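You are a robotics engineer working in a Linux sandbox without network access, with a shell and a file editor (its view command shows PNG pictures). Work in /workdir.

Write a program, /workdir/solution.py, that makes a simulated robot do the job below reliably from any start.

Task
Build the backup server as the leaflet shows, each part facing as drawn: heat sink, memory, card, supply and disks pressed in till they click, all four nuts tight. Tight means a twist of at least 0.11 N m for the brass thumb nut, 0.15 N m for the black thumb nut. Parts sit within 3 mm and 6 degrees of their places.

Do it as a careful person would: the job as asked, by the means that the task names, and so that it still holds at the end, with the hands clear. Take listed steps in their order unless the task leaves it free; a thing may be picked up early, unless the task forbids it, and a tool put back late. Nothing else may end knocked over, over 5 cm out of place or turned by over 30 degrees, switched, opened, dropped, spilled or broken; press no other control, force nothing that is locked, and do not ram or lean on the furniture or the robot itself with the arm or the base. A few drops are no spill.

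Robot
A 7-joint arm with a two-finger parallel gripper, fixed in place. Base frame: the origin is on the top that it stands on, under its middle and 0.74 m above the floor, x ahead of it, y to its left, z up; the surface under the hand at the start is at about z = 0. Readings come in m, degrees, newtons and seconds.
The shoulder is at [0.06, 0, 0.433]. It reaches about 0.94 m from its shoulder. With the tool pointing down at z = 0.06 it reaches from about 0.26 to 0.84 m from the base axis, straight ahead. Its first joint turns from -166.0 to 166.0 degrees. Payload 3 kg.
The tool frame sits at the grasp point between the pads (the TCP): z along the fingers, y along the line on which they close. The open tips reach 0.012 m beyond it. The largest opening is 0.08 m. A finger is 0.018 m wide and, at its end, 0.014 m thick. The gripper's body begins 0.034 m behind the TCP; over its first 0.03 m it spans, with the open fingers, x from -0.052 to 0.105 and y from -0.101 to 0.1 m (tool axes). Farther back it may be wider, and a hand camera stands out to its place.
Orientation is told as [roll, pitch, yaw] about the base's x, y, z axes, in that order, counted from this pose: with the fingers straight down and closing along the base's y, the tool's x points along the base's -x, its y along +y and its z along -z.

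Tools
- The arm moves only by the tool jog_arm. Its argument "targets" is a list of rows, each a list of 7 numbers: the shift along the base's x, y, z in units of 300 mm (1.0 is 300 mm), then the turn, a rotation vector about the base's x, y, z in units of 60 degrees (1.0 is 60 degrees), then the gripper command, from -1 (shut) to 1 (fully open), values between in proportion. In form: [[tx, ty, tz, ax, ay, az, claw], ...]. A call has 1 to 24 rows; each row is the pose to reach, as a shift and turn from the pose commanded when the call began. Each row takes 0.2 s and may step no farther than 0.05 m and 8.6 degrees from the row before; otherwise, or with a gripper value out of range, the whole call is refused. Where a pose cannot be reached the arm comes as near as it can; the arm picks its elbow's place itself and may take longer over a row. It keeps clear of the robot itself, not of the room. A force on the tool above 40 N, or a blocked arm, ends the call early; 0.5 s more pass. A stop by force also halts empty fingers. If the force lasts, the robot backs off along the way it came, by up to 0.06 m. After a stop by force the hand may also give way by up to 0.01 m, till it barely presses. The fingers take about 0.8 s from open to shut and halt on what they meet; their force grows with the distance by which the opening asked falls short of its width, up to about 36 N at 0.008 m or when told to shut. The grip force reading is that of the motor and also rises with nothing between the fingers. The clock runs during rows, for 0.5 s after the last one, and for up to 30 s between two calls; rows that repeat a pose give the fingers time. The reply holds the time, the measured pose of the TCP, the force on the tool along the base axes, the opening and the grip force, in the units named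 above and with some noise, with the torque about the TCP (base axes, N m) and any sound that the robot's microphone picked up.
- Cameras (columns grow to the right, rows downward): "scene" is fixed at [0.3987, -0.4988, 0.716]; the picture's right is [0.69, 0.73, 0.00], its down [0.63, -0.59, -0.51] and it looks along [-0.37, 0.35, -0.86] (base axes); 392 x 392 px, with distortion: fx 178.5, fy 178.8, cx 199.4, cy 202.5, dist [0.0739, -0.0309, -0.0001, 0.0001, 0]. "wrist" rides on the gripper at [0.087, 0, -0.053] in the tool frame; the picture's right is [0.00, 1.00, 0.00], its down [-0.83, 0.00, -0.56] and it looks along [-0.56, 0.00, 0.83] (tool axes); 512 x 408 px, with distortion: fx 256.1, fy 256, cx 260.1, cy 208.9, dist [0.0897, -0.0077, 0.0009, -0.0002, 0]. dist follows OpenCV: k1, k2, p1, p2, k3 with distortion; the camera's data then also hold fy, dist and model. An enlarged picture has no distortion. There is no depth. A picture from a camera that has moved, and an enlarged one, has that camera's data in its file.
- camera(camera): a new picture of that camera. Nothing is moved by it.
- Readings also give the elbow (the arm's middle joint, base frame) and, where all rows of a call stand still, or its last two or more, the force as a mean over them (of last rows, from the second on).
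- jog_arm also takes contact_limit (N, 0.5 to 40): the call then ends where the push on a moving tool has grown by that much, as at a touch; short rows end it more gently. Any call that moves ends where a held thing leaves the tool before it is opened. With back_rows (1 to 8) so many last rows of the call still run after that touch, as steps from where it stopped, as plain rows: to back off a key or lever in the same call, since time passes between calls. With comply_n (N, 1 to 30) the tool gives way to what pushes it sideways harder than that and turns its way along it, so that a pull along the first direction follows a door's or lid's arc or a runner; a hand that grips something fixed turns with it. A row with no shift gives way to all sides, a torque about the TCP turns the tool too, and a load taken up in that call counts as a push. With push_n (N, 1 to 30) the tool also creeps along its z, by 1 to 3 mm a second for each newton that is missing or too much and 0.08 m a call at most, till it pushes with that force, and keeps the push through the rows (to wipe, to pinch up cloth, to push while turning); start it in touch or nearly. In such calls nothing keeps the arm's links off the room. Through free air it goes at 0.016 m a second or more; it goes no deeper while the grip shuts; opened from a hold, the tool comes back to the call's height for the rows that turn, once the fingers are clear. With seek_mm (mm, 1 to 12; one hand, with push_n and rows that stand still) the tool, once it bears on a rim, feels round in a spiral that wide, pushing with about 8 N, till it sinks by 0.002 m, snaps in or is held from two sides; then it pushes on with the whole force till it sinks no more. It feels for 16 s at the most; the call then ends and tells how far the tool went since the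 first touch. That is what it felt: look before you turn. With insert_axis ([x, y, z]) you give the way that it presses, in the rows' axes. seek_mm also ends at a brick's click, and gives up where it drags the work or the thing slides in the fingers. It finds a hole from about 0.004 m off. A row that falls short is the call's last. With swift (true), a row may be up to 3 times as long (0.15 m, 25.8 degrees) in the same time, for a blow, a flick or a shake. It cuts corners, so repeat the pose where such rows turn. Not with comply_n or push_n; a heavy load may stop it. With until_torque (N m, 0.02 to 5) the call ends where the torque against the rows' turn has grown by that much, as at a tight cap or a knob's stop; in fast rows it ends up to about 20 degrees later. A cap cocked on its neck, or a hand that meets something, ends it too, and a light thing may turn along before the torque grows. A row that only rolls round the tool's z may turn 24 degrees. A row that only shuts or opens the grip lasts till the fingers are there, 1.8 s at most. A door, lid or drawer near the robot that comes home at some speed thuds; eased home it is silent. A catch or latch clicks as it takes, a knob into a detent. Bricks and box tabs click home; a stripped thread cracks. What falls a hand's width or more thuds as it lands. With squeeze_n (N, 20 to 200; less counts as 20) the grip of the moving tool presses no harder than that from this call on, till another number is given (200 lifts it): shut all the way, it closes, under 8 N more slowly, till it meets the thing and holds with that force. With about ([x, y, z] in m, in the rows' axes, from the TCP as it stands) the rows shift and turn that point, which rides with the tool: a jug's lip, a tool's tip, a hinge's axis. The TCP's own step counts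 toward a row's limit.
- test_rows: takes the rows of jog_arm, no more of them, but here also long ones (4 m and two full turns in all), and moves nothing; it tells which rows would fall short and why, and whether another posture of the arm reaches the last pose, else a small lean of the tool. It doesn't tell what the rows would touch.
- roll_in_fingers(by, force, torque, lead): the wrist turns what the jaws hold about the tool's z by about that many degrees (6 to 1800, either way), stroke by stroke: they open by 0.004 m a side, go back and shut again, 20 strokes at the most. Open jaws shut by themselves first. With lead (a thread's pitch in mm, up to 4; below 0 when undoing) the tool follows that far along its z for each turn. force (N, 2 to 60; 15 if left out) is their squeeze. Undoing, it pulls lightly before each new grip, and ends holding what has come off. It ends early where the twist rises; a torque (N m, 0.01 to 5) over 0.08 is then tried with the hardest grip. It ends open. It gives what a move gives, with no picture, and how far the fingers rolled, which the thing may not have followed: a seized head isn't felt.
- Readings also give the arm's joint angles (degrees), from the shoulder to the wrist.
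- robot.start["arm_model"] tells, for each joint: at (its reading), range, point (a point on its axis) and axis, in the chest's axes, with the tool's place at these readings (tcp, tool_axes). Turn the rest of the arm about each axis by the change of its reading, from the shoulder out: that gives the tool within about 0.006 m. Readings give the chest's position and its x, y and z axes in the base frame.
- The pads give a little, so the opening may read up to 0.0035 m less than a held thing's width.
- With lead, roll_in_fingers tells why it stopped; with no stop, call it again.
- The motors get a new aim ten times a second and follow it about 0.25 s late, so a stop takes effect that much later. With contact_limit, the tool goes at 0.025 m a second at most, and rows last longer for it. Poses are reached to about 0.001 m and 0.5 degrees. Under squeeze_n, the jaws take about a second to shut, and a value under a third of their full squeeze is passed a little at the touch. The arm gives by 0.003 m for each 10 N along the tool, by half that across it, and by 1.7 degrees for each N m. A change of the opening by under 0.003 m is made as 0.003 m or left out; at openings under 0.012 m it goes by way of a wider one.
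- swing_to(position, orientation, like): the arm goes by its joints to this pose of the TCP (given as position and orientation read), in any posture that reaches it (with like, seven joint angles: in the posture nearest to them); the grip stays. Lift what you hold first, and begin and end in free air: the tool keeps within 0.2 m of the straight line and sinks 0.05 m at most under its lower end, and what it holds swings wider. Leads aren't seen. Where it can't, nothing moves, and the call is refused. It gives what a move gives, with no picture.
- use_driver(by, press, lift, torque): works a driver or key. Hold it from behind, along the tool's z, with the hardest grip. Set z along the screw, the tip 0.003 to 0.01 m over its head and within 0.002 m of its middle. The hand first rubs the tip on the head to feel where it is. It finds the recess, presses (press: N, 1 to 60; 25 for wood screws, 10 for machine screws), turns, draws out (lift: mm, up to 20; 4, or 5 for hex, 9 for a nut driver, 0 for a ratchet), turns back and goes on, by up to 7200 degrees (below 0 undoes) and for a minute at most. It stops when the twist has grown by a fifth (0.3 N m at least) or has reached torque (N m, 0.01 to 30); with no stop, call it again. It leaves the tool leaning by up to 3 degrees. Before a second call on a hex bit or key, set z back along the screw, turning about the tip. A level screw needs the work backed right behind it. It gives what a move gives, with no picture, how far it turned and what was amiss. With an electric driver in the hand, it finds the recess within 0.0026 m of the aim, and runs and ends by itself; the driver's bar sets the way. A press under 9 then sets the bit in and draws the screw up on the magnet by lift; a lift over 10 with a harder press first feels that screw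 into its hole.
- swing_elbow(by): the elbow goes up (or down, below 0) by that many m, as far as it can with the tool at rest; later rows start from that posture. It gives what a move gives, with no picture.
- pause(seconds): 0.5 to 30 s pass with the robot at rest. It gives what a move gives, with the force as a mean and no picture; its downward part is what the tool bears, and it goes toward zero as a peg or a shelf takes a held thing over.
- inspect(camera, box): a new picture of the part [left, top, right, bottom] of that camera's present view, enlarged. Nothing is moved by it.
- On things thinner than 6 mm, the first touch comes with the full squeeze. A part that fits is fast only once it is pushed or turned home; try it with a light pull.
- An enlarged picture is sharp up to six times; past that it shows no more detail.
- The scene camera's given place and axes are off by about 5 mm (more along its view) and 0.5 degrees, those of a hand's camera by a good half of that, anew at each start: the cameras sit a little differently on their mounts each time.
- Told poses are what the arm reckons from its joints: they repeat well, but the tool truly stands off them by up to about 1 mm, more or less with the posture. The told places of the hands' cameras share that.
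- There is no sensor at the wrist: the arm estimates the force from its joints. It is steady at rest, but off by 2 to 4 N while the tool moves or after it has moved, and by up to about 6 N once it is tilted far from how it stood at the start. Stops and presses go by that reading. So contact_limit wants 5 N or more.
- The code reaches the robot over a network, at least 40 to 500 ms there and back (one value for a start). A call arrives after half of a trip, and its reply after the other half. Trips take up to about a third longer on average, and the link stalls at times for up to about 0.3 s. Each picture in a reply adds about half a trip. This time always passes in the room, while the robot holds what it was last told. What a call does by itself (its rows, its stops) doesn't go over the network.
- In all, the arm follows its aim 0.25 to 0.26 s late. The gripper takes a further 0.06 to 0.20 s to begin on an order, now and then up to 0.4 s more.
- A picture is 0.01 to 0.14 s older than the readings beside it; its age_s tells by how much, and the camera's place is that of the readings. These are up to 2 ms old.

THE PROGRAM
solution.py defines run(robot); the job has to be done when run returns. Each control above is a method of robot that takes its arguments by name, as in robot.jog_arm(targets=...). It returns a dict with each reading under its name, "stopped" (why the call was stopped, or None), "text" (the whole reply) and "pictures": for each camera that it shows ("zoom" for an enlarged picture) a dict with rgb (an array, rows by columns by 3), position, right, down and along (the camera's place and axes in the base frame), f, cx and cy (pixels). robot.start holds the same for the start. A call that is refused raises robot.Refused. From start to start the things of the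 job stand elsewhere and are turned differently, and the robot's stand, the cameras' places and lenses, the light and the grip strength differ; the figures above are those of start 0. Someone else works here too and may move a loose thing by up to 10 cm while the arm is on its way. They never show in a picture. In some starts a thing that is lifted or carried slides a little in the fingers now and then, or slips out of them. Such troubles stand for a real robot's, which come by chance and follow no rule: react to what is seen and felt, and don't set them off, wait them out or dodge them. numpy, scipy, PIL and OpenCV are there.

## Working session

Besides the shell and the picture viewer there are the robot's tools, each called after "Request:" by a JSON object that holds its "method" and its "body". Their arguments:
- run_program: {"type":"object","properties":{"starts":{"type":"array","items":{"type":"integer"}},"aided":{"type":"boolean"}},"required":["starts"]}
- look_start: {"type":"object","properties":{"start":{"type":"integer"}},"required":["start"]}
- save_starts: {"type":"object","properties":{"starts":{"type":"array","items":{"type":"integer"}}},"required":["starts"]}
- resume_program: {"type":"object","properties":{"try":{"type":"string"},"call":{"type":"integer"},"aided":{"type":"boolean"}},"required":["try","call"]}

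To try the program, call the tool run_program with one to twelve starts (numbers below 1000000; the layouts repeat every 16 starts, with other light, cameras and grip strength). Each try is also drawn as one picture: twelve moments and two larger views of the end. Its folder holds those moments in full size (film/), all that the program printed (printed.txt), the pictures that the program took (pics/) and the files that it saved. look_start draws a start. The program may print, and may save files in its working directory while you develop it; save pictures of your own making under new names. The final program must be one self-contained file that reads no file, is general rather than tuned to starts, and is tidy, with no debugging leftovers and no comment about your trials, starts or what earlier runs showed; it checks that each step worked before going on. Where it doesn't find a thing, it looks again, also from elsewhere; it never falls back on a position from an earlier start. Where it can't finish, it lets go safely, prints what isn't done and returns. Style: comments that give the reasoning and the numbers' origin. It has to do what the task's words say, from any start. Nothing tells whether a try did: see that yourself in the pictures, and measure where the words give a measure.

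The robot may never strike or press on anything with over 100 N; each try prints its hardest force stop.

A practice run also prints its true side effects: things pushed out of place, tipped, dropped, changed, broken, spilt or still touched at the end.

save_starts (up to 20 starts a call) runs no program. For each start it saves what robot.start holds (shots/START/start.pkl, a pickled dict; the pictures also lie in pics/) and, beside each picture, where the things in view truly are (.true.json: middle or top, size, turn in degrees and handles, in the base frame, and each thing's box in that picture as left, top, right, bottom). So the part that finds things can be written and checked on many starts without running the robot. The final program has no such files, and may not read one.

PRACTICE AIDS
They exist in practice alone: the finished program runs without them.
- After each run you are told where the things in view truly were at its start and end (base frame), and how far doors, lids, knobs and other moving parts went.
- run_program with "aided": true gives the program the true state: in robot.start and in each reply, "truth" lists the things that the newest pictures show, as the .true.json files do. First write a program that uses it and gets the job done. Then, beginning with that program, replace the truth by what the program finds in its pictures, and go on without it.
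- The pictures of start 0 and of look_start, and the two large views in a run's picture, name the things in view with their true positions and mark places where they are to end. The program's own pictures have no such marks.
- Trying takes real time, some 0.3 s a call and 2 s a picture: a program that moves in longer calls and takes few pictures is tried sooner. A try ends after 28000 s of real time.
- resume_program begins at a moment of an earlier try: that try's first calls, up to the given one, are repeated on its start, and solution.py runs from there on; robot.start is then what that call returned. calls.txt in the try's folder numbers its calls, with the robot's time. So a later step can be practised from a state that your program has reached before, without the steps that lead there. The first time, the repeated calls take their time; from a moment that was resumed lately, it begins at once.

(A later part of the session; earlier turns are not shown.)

View /tmp/m.png

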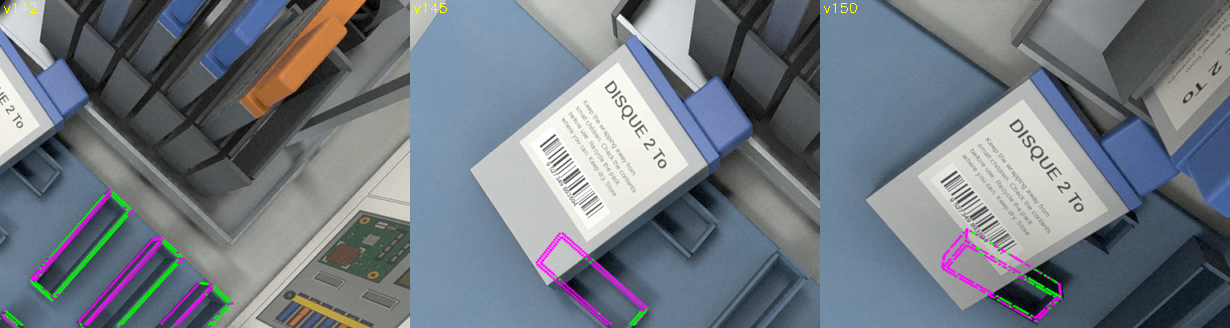

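```bash
cd /workdir && ls && wc -l src/*.py
```

```text
dev
pics
runs
shots
solution.py
src
src_033
src_034
src_036
start0
   135 src/10_geometry.py
   421 src/20_arm.py
   441 src/30_vision.py
   137 src/40_parts.py
   327 src/45_scene.py
   368 src/50_handling.py
   285 src/60_building.py
    36 src/70_main.py
  2150 total
```

```bash
cd /workdir && cat src/10_geometry.py src/20_arm.py
```

```text
import contextlib
import itertools
import math
import re

import cv2
import numpy as np
from scipy.optimize import least_squares
from scipy.spatial.transform import Rotation

# Lengths are in metres and angles in degrees; part drawings are in millimetres.
MM = 0.001
X, Y, Z = np.eye(3)
SIDES = (1, -1)


class Trouble(Exception):
    """A step did not work out; the caller may try again."""


class Hindered(Trouble):
    """The arm could not work in the pose that was chosen; another pose may do."""


def rot(axis, degrees):
    """Rotation matrices about x, y or z (axis 0, 1 or 2) for any array of angles."""
    angle = np.radians(np.asarray(degrees, float))
    i, j = (axis + 1) % 3, (axis + 2) % 3
    R = np.zeros(angle.shape + (3, 3))
    R[..., axis, axis] = 1
    R[..., i, i] = R[..., j, j] = np.cos(angle)
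    R[..., j, i] = np.sin(angle)
    R[..., i, j] = -np.sin(angle)
    return R


def turn_by(rotation_vector):
    return Rotation.from_rotvec(rotation_vector, degrees=True).as_matrix()


def turn_between(first, second):
    """The rotation vector, in the outer frame, that takes one orientation to another."""
    return Rotation.from_matrix(second @ first.T).as_rotvec(degrees=True)


def wrap(degrees, period=360):
    return (degrees + period / 2) % period - period / 2


def norm(v):
    return np.linalg.norm(v, axis=-1)


def unit(v):
    return v / np.maximum(norm(v), 1e-12)[..., None]


class Pose:
    """A rigid placement; `@` chains poses or places points."""

    def __init__(self, t=(0, 0, 0), R=np.eye(3)):
        self.t, self.R = np.array(t, float), np.array(R, float)

    def __matmul__(self, other):
        if isinstance(other, Pose):
            return Pose(self.t + self.R @ other.t, self.R @ other.R)
        return np.asarray(other) @ self.R.T + self.t

    @property
    def inv(self):
        return Pose(-self.R.T @ self.t, self.R.T)

    @property
    def yaw(self):
        return math.degrees(math.atan2(self.R[1, 0], self.R[0, 0]))

    @property
    def tilt(self):
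        return math.degrees(math.acos(np.clip(self.R[2, 2], -1, 1)))

    def squared(self):
        """The same pose rid of rounding errors, which otherwise grow with each correction."""
        return Pose(self.t, Rotation.from_matrix(self.R).as_matrix())

    def shifted(self, by):
        return Pose(self.t + by, self.R)

    def towards(self, other, share):
        return Pose(self.t + share * (other.t - self.t), turn_by(share * turn_between(self.R, other.R)) @ self.R)


def at(x, y, z, yaw=0):
    """A pose given in millimetres."""
    return Pose(np.array([x, y, z]) * MM, rot(2, yaw))


class Boxes:
    """Oriented boxes: centres, axes (as columns) and half sizes."""

    def __init__(self, centres, axes, halves):
        self.centres, self.axes, self.halves = centres, axes, halves

    @staticmethod
    def of(spans):
        """From rows of (x0, x1, y0, y1, z0, z1) in millimetres."""
        spans = np.array(spans, float).reshape(-1, 3, 2) * MM
        return Boxes(spans.mean(2), np.tile(np.eye(3), (len(spans), 1, 1)), abs(spans[..., 1] - spans[..., 0]) / 2)

    @staticmethod
    def join(sets):
        sets = list(sets) + [Boxes.of([])]
        return Boxes(*(np.concatenate([getattr(s, name) for s in sets]) for name in ("centres", "axes", "halves")))

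    def placed(self, pose):
        return Boxes(pose @ self.centres, pose.R @ self.axes, self.halves)

    def gaps(self, origins, turns, others, far=0.04):
        """For each placement of these boxes, a lower bound (at most `far`) on their distance to the others."""
        centres = origins[:, None] + np.einsum("nij,mj->nmi", turns, self.centres)
        local = np.einsum("kji,nmkj->nmki", others.axes, centres[:, :, None] - others.centres, optimize=True)
        rough = norm(np.maximum(abs(local) - others.halves, 0)) - norm(self.halves)[:, None]
        n, m, k = np.nonzero(rough < far)
        # Separating-axis test in the frame of the other box: six face normals and nine edge pairs.
        mine = others.axes[k].transpose(0, 2, 1) @ turns[n] @ self.axes[m]
        edges = mine.transpose(0, 2, 1)
        crossed = np.cross(np.eye(3)[None, :, None], edges[:, None]).reshape(-1, 9, 3)
        crossed = np.where(norm(crossed)[..., None] > 1e-3, unit(crossed), X)
        normals = np.concatenate([np.broadcast_to(np.eye(3), edges.shape), edges, crossed], 1)
        apart = (abs(normals @ local[n, m, k][..., None]) - abs(normals) @ others.halves[k][..., None]
                 - abs(normals @ mine) @ self.halves[m][..., None])
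        result = np.full(len(origins), far)
        np.minimum.at(result, n, apart[..., 0].max(1))
        return result


# ---------------------------------------------------------------------------------------------------------------------
# The arm: kinematics, clearance and motion
# ---------------------------------------------------------------------------------------------------------------------

# Link offsets and joint ranges as robot.start["arm_model"] gives them, reduced to the all-zero posture.
SHOULDER = np.array([0.06, 0, 0.433])
UPPER_ARM = np.array([0.0825, 0, 0.316])
FOREARM = np.array([-0.0825, 0, 0.384])
WRIST_TO_TCP = np.array([-0.088, 0, 0.207])
JOINT_RANGE = np.array([[-164, 164], [-99, 99], [-164, 164], [6, 174], [-164, 164], [-33, 179], [-209, 119]], float)
DOWN = np.diag([-1.0, 1, -1])  # the tool's axes at orientation [0, 0, 0]
FULL_OPENING = 0.08
OUT_OF_REACH = "out of reach"

# Outlines, from the data sheet and pictures of the robot. Tool frame: palm (two steps), box on its back, camera,
# camera strut and flange; then the handle and the cable plug.
HAND = Boxes.of([(-21, 21, -102, 102, -55, -34), (-29, 29, -103, 103, -100, -55), (-53, -20, -19, 19, -73, -34),
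                 (74, 111, -15, 15, -80, -46), (25, 80, -6, 6, -97, -65), (-45, 45, -45, 45, -160, -100)])
FITTINGS = Boxes.of([(0, 75, -80, 0, -138, -102), (-35, 0, 0, 112, -118, -78)])
WRIST = Boxes.of([(-135, 50, -60, 60, -55, 55)])  # in the frame after joint 6
LOWER_FOREARM = Boxes.of([(-55, 55, -125, 125, -200, 55)])  # in the frame after joint 5
# The mounting plate overhangs the table; on it stand the foot and the column, here as balls (x, y, z, radius).
# The sizes include the berth that the arm itself gives them, as test_rows tells it.
PLATE = Boxes.of([(-300, 145, -130, 215, 64, 101)])
COLUMN = np.r_[[(45, 62, 163, 46), (66, 27, 166, 72), (71, 6, 165, 87), (66, 19, 127, 72), (66, 8, 185, 81)],
               np.linspace((60, 0, 240, 68), (60, 0, 500, 78), 11)] * MM
# With the elbow folded, the wrist comes close to the shoulder's housing. Balls after joint 1, joint 5 and joint 6:
HOUSING = np.array([(0, y, 0, 56) for y in (-74, -37, 0, 37, 74)] + [(0, 0, -z, 57) for z in range(40, 201, 40)]) * MM
FOREARM_BALLS = np.array([(0, 85, 0, 46), (0, 45, 0, 48), (0, 85, -60, 40), (0, 75, -120, 35), (0, 30, -200, 55)]) * MM
WRIST_BALLS = np.array([(0, 0, 0, 52), (-44, 0, 0, 48), (-88, 0, -40, 46), (-88, 0, 0, 46), (-88, 0, 60, 45)]) * MM
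LINK_MARGIN = 0.016  # the arm stops when these come about this close
SWING_MARGIN = 0.028  # swing_to keeps this much farther off them than jog_arm does


def fingers(opening):
    """Pad and two steps of the slanted shank of each finger, in the tool frame."""
    half = opening / MM / 2
    steps = [(9, 0, 14, -9, 12), (9.5, 6, 22, -22, -9), (10.5, 14, 27, -34, -22)]
    return Boxes.of([(-x, x, side * (half + y0), side * (half + y1), z0, z1)
                     for side in (1, -1) for x, y0, y1, z0, z1 in steps])


def tool_turn(yaw, lean=0):
    """Tool axes for a yaw, leaning about the closing line; a positive lean raises the camera."""
    return rot(2, yaw) @ rot(1, lean) @ DOWN


def forward(q):
    """TCP, tool axes, wrist centre and the axes after joints 5 and 6, for an array of postures."""
    upper = rot(2, q[..., 0]) @ rot(1, q[..., 1]) @ rot(2, q[..., 2])
    fore = upper @ rot(1, q[..., 3])
    wrist = SHOULDER + upper @ UPPER_ARM + fore @ FOREARM
    fifth = fore @ rot(2, q[..., 4])
    sixth = fifth @ rot(1, q[..., 5])
    return wrist + sixth @ WRIST_TO_TCP, sixth @ rot(2, q[..., 6]), wrist, fifth, sixth


def postures(pose, step=3.0):
    """All postures that reach a pose: joint 7 is swept, the rest follows in closed form."""
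    q7 = np.arange(*JOINT_RANGE[6], step)
    sixth = pose.R @ rot(2, -q7)
    to_shoulder = SHOULDER - pose.t + sixth @ WRIST_TO_TCP
    a, b = norm(UPPER_ARM), norm(FOREARM)
    found = []
    with np.errstate(invalid="ignore"):
        q4 = np.degrees(np.arccos((norm(to_shoulder) ** 2 - a * a - b * b) / (2 * a * b))
                        + math.atan2(UPPER_ARM[0], UPPER_ARM[2]) - math.atan2(FOREARM[0], FOREARM[2]))
        from_fore = -(FOREARM + rot(1, -q4) @ UPPER_ARM)
        from_sixth = np.einsum("nji,nj->ni", sixth, to_shoulder)
        spread = np.arccos(from_fore[:, 2] / np.hypot(from_sixth[:, 0], from_sixth[:, 2]))
        for wrist_side in (1, -1):
            q6 = wrap(np.degrees(wrist_side * spread - np.arctan2(from_sixth[:, 0], from_sixth[:, 2])))
            v = np.einsum("nij,nj->ni", rot(1, q6), from_sixth)
            q5 = wrap(np.degrees(np.arctan2(from_fore[:, 1], from_fore[:, 0]) - np.arctan2(v[:, 1], v[:, 0])))
            upper = sixth @ rot(1, -q6) @ rot(2, -q5) @ rot(1, -q4)
            for s in (1, -1):
                q1, q2, q3 = np.degrees([np.arctan2(s * upper[:, 1, 2], s * upper[:, 0, 2]),
                                         s * np.arccos(np.clip(upper[:, 2, 2], -1, 1)),
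                                         np.arctan2(s * upper[:, 2, 1], -s * upper[:, 2, 0])])
                found.append(np.stack([q1, q2, q3, q4, q5, q6, q7], 1))
        found = np.concatenate(found)
        return found[joint_room(found) > 0.5]


def joint_room(q):
    return np.minimum(q - JOINT_RANGE[:, 0], JOINT_RANGE[:, 1] - q).min(-1)


def body_gaps(boxes, origins, turns):
    """Distance of tool-frame boxes from the robot's own plate and column."""
    gaps = boxes.gaps(origins, turns, PLATE)
    local = np.einsum("nji,nkj->nki", turns, COLUMN[:, :3] - origins[:, None])
    local = np.einsum("mji,nkmj->nkmi", boxes.axes, local[:, :, None] - boxes.centres, optimize=True)
    return np.minimum(gaps, (norm(np.maximum(abs(local) - boxes.halves, 0)) - COLUMN[:, 3:]).min((1, 2)))


def shoulder_gaps(q):
    """Distance of the forearm and the wrist from the shoulder's housing, for an array of postures."""
    _, _, wrist, fifth, sixth = forward(q)
    balls = np.concatenate([fifth @ FOREARM_BALLS[:, :3].T, sixth @ WRIST_BALLS[:, :3].T], 2) + (wrist - SHOULDER)[..., None]
    apart = norm((rot(2, -q[:, 0]) @ balls).transpose(0, 2, 1)[:, :, None] - HOUSING[:, :3])
    return (apart - np.r_[FOREARM_BALLS, WRIST_BALLS][:, 3:] - HOUSING[:, 3]).min((1, 2))


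def leeway(q):
    """How far (degrees) postures are from the joints' ends, or from the shoulder's housing at 3 mm a degree."""
    return np.minimum(joint_room(q), (shoulder_gaps(q) - LINK_MARGIN) / 0.003) if len(q) else np.zeros(0)


def stack(poses):
    return np.array([p.t for p in poses]), np.array([p.R for p in poses])


def line(first, last, spacing=0.01):
    count = 2 + int(max(norm(last.t - first.t) / spacing, norm(turn_between(first.R, last.R)) / 7))
    return [first.towards(last, share) for share in np.linspace(0, 1, count)]


class Clearance:
    """How much room the arm has among given obstacles, with a given opening and load (tool frame)."""

    def __init__(self, obstacles, opening, load=None):
        self.obstacles, self.opening = obstacles, opening
        self.hand = Boxes.join([HAND, fingers(opening)] + ([] if load is None else [load]))
        self.moving = Boxes.join([self.hand, FITTINGS])

    def gaps(self, origins, turns):
        """For each pose of the tool, its distance from the things and from the robot's own body."""
        return self.moving.gaps(origins, turns, self.obstacles), body_gaps(self.hand, origins, turns)

    def to_things(self, poses):
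        return self.moving.gaps(*stack(poses), self.obstacles).min()

    def to_body(self, poses):
        return body_gaps(self.hand, *stack(poses)).min()

    def are_open(self, things, body):
        """Whether a swing can begin or end at such distances."""
        return (things > 0.028) & (body > SWING_MARGIN + 0.004)

    def of_links(self, q):
        _, _, wrist, fifth, sixth = forward(q)
        return np.minimum.reduce([WRIST.gaps(wrist, sixth, self.obstacles), body_gaps(WRIST, wrist, sixth) + 0.01,
                                  LOWER_FOREARM.gaps(wrist, fifth, self.obstacles), shoulder_gaps(q) - LINK_MARGIN])

    def of_postures(self, q):
        things, body = self.gaps(*forward(q)[:2])
        return np.minimum.reduce([things, self.of_links(q), 4 * (body - SWING_MARGIN) + 0.01])

    def joint_room(self, poses):
        """How far (degrees) the joints stay from their ends along these poses, in the best posture that is clear."""
        choices, room = posture_choices(poses, np.zeros(7))
        return room[self.of_links(choices) > 0.012].max(initial=0) if len(choices) else 0

    def ways_out(self, poses):
        """Ways from the first pose to open air, shortest first: straight up, then level, outwards or sideways."""
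        tool = poses[0]
        headings = rot(2, [0, 45, -45, 90, -90]) @ unit((tool.t - SHOULDER) * [1, 1, 0])
        shifts = np.arange(0, 0.23, 0.01)[:, None, None, None] * Z + headings[:, None] * np.arange(0, 0.12, 0.01)[:, None]
        origins = tool.t + shifts.reshape(-1, 3)
        things, body = np.reshape(self.gaps(origins, np.tile(tool.R, (len(origins), 1, 1))), (2, *shifts.shape[:3]))
        clear = ((np.minimum.accumulate(body[:, :1, :1]) > min(body[0, 0, 0], 0) - 0.002) & self.are_open(things, body)
                 & (np.minimum.accumulate(things, 2) > 0.011) & (np.minimum.accumulate(body, 2) > 0))
        shifts = sorted(shifts[clear], key=lambda shift: shift[2] + 1.3 * norm(shift[:2]) - 0.2 * shift @ headings[0])
        while shifts:
            way = [tool.shifted(shifts[0] * Z), tool.shifted(shifts[0])]
            if self.joint_room(way[::-1] + poses) > 2:
                yield way
            shifts = [shift for shift in shifts if norm(shift - shifts[0]) > 0.018]


def posture_choices(poses, near):
    """Postures for the first pose, best first, from which the following poses can be reached in the same manner."""
    start = postures(poses[0])
    room = leeway(start)
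    for pose in poses[1:]:
        later = postures(pose)
        if not len(start) or not len(later):
            return start[:0], room[:0]
        # Joints 1 and 3 trade off freely while the upper arm is upright, so the wrist and elbow tell the manner.
        change = abs(start[:, None, 3:] - later[None, :, 3:]).max(2)
        change = np.maximum(change, abs(start[:, None, :3] - later[None, :, :3]).max(2) / 3)
        room = np.minimum(room, np.where(change < 35, leeway(later)[None] - change / 20, -1).max(1))
    cost = (-12 * np.minimum(room, 12) + 0.25 * abs(start - near).max(1) + 2 * np.maximum(abs(start[:, 1]) - 50, 0)
            + 0.3 * abs(start[:, 2]))
    order = np.argsort(cost)
    order = order[room[order] > 0]
    return start[order], room[order]


def joint_line(first, last, spacing=2.5):
    return np.linspace(first, last, 2 + int(abs(last - first).max() / spacing))


def plan_path(start, goal, clearance, random):
    """Corner postures of a clear path in joint space, or None. Wide berths are tried first."""
    ends = np.array([start, goal])
    end_tcp, end_turns = forward(ends)[:2]
    end_gaps = clearance.of_postures(ends)
    if end_gaps.min() < 0.002:
        return None
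    least_down = min(0.7, -end_turns[:, 2, 2].max() - 0.1)  # the tool stays within 45 degrees of pointing down

    def clear(q, berth):
        tcp, turns = forward(q)[:2]
        # An end may itself lie closer to something; the berth asked for grows with the distance from it.
        wanted = np.clip((end_gaps - 0.002 + 0.15 * norm(tcp[:, None] - end_tcp)).min(1), 0.002, berth)
        return (-turns[:, 2, 2]).min() > least_down and (clearance.of_postures(q) >= wanted).all()

    def free(a, b, berth):
        q = joint_line(a, b)
        return clear(q[::4], berth) and clear(q, berth)

    def sample():
        q = start + (goal - start) * random.uniform(-0.1, 1.1)
        q += random.normal(0, 1, 7) * [15, 12, 15, 10, 20, 15, 25] * random.uniform(0.3, 2) - [0, 8, 0, 4, 0, 0, 0]
        return np.clip(q, JOINT_RANGE[:, 0] + 3, JOINT_RANGE[:, 1] - 3)

    for berth, rounds in ((0.03, 120), (0.018, 250), (0.010, 400)):
        if free(start, goal, berth):
            return [goal]
        trees = [[start]], [[goal]]  # each entry is the path from that end to a node
        for _ in range(rounds):
            q = sample()
            if not clear(q[None], berth):
                continue
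            links = []
            for tree in trees:
                nearest = sorted(tree, key=lambda path: norm(path[-1] - q) + 10 * len(path))[:2]
                links.append(next((path for path in nearest if free(path[-1], q, berth)), None))
                if links[-1]:
                    tree.append(links[-1] + [q])
            if all(links):
                path, corners = links[0] + [q] + links[1][::-1], []
                while len(path) > 1:
                    skip = next(i for i in range(len(path) - 1, 0, -1) if i == 1 or free(path[0], path[i], berth))
                    path = path[skip:]
                    corners.append(path[0])
                return corners
    return None


def routes(first, last):
    """Ways for the tool round the robot from one pose to another: ever higher and wider, and turning either way."""
    offsets = [pose.t - SHOULDER for pose in (first, last)]
    bearings, radii = np.array([(math.degrees(math.atan2(v[1], v[0])), norm(v[:2])) for v in offsets]).T
    short = wrap(Pose(R=last.R @ first.R.T).yaw)
    for lift, bulge in sorted(itertools.product((0, 0.03, 0.07, 0.12), (0, 0.04, 0.09)), key=sum):
        level = max(first.t[2], last.t[2]) + lift
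        for turn in (short, short - math.copysign(360, short)):
            lean = turn_between(first.R, rot(2, -turn) @ last.R)
            yield turn, [Pose(SHOULDER * X + level * Z + rot(2, np.interp(s, (0, 1), bearings)) @ X
                              * (np.interp(s, (0, 1), radii) + bulge * math.sin(math.pi * s)),
                              rot(2, s * turn) @ turn_by(s * lean) @ first.R) for s in np.linspace(0, 1, 9)] + [last]


def through(corners, spacing):
    """Poses along the straight lines between corners, less the first."""
    return [pose for a, b in zip(corners, corners[1:]) for pose in line(a, b, spacing)[1:]]


class Arm:
    """The robot's controls, with the commanded pose kept track of."""

    def __init__(self, robot):
        self.robot = robot
        self.random = np.random.default_rng(0)
        self.opening = FULL_OPENING  # as commanded
        self.heard = ""
        self.has_lost_load = False
        self.note(robot.start)
        self.aim = self.pose

    def note(self, reply):
        self.reply = reply
        self.pose = Pose(reply["position"], Rotation.from_euler("xyz", reply["orientation"], degrees=True).as_matrix() @ DOWN)
        self.q = np.array(reply["joint angles"])
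        self.width = reply["width"]
        self.force = np.array(reply.get("mean force", reply["ft_force"]))
        self.heard += "".join(re.findall("heard:.*", reply["text"]))
        if "left the tool" in (reply.get("stopped") or ""):
            self.aim, self.has_lost_load = self.pose, True
            raise Trouble("the part slipped out of the fingers")
        return reply

    @property
    def has_clicked(self):
        """A catch takes with a snap and comes undone with a pop."""
        return self.heard.rfind("snap") > self.heard.rfind("pop")

    def rows(self, poses, openings=None):
        return [[*map(float, (p.t - self.aim.t) / 0.3), *map(float, turn_between(self.aim.R, p.R) / 60),
                 float(2 * opening / FULL_OPENING - 1)] for p, opening in zip(poses, openings or itertools.repeat(self.opening))]

    def run_rows(self, poses, openings=None, **options):
        """One jog_arm call through these poses; returns why it stopped early, or None."""
        reply = self.robot.jog_arm(targets=self.rows(poses, openings), **options)
        self.opening = openings[-1] if openings else self.opening
        self.note(reply)
        stopped = reply["stopped"] or (OUT_OF_REACH if OUT_OF_REACH in reply["text"] else None)
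        self.aim = self.pose if stopped or "push_n" in options else poses[-1]
        return stopped

    def follow(self, corners, step=0.02, **options):
        """Goes along straight lines; returns why it stopped early, or None."""
        poses = through([self.aim] + list(corners), step) + [corners[-1]]
        for first in range(0, len(poses), 24):
            stopped = self.run_rows(poses[first:first + 24], **options)
            if stopped:
                return stopped
        return None

    def shift(self, by, **options):
        return self.follow([self.aim.shifted(by)], **options)

    def go(self, *corners, step=0.02):
        """Moves through free air, where any stop is trouble."""
        stopped = self.follow(corners, step)
        if stopped:
            raise Hindered("the arm stopped on its way: " + stopped)

    def settle(self, goal, point=0 * Z):
        """Goes to a nearby pose, with a point of the tool's frame right on its place.

        The joints stick and slip, so the arm stops up to 1 mm off its aim; but its readings tell by how much.
        """
        aim = goal
        for gain in (0.7, 0.5, 0.5, 0.4, 0.4, 0.4):
            self.go(aim, step=0.008)
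            miss = goal @ point - self.pose @ point
            LOG("    settle", miss / MM, turn_between(self.pose.R, goal.R))
            if norm(miss[:2]) < 0.55 * MM and abs(miss[2]) < 1 * MM:
                break
            aim = aim.shifted(gain * miss)

    def can_follow(self, corners):
        return "fall short" not in self.robot.test_rows(targets=self.rows(corners))["text"]

    def can_reach(self, pose, opening):
        """Whether, by the arm's own reckoning, some posture reaches this pose clear of the robot itself."""
        text = self.robot.test_rows(targets=self.rows([pose], [opening]))["text"]
        return "fall short" not in text or "another posture" in text

    def set_opening(self, opening):
        self.opening = opening
        # Letting go of a part that has latched can jolt the arm into a stop, which also halts the fingers.
        if self.run_rows([self.aim] * 2) and opening:
            self.run_rows([self.aim] * 2)

    def swing(self, goal_q):
        """Follows the straight line in joint space, in stretches short enough for swing_to to take them directly."""
        q, stretch = joint_line(self.q, goal_q)[1:], 12
        while len(q):
            end = q[:stretch][-1]
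            tcp, turn = forward(end)[:2]
            orientation = Rotation.from_matrix(turn @ DOWN).as_euler("xyz", degrees=True)
            try:
                reply = self.note(self.robot.swing_to(position=tcp.tolist(), orientation=orientation.tolist(), like=end.tolist()))
            except self.robot.Refused:
                if stretch == 1:
                    return False
                stretch //= 2
                continue
            self.aim = self.pose if reply["stopped"] else Pose(tcp, turn)
            if reply["stopped"]:
                raise Hindered("the arm stopped on its way: " + reply["stopped"])
            q = q[stretch:]
        return True

    def is_well_placed(self, poses, clearance):
        """Whether the present posture, carried on through these poses, keeps the links off things and off each other."""
        q = self.q[None]
        for options in map(postures, poses):
            if not len(options):
                return False
            q = options[np.argmin(abs(options - q) @ [0.3, 0.3, 0.3, 0.3, 1, 0.3, 1])][None]
            if shoulder_gaps(q)[0] < min(0.04, shoulder_gaps(options).max() - 0.015):
                return False
        return clearance.of_links(q)[0] > 0.008 and joint_room(self.q) > 0.5

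    def rise(self, clearance):
        """Gets the hand into open air, or at least up as far as it goes."""
        if clearance.are_open(*clearance.gaps(*stack([self.aim])))[0]:
            return
        for way in itertools.islice(clearance.ways_out([self.aim]), 15):
            if self.can_follow(way) and not self.follow(way):
                return
        self.shift(0.04 * Z, step=0.01)

    def travel(self, poses, clearance):
        """Goes to the first pose through free air, in a posture that can go on through the others, if it can."""
        self.rise(clearance)
        berth = np.clip(clearance.to_things([self.aim, poses[0]]) - 0.002, 0.003, 0.025)
        failed = []
        for turn, route in routes(self.aim, poses[0]):
            way = through([self.aim] + route, 0.02)
            if failed.count(turn) < 3 and clearance.to_things(way) > berth and clearance.to_body(way) > 0.008:
                if self.can_follow(route + poses[1:]):
                    stopped = self.follow(route, 0.04)
                    if stopped not in (None, OUT_OF_REACH):
                        raise Hindered("the arm stopped on its way: " + stopped)
                    if not stopped and self.is_well_placed(poses, clearance) and self.can_follow(poses):
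                        return True
                    break
                failed.append(turn)
        # The arm does not get there in its present manner, so it changes its posture on the way.
        LOG("swing", self.q.round(), len(failed))
        choices = posture_choices(poses, self.q)[0]
        if len(choices):
            choices = choices[clearance.of_links(choices) > 0.012]
        for _ in range(4):
            if not len(choices):
                break
            goal = choices[0]
            choices = choices[abs(choices - goal)[:, 4:].max(1) > 12]
            corners = plan_path(self.q, goal, clearance, self.random)
            if corners and all(self.swing(corner) for corner in corners) and self.can_follow(poses):
                return True
        return False
```

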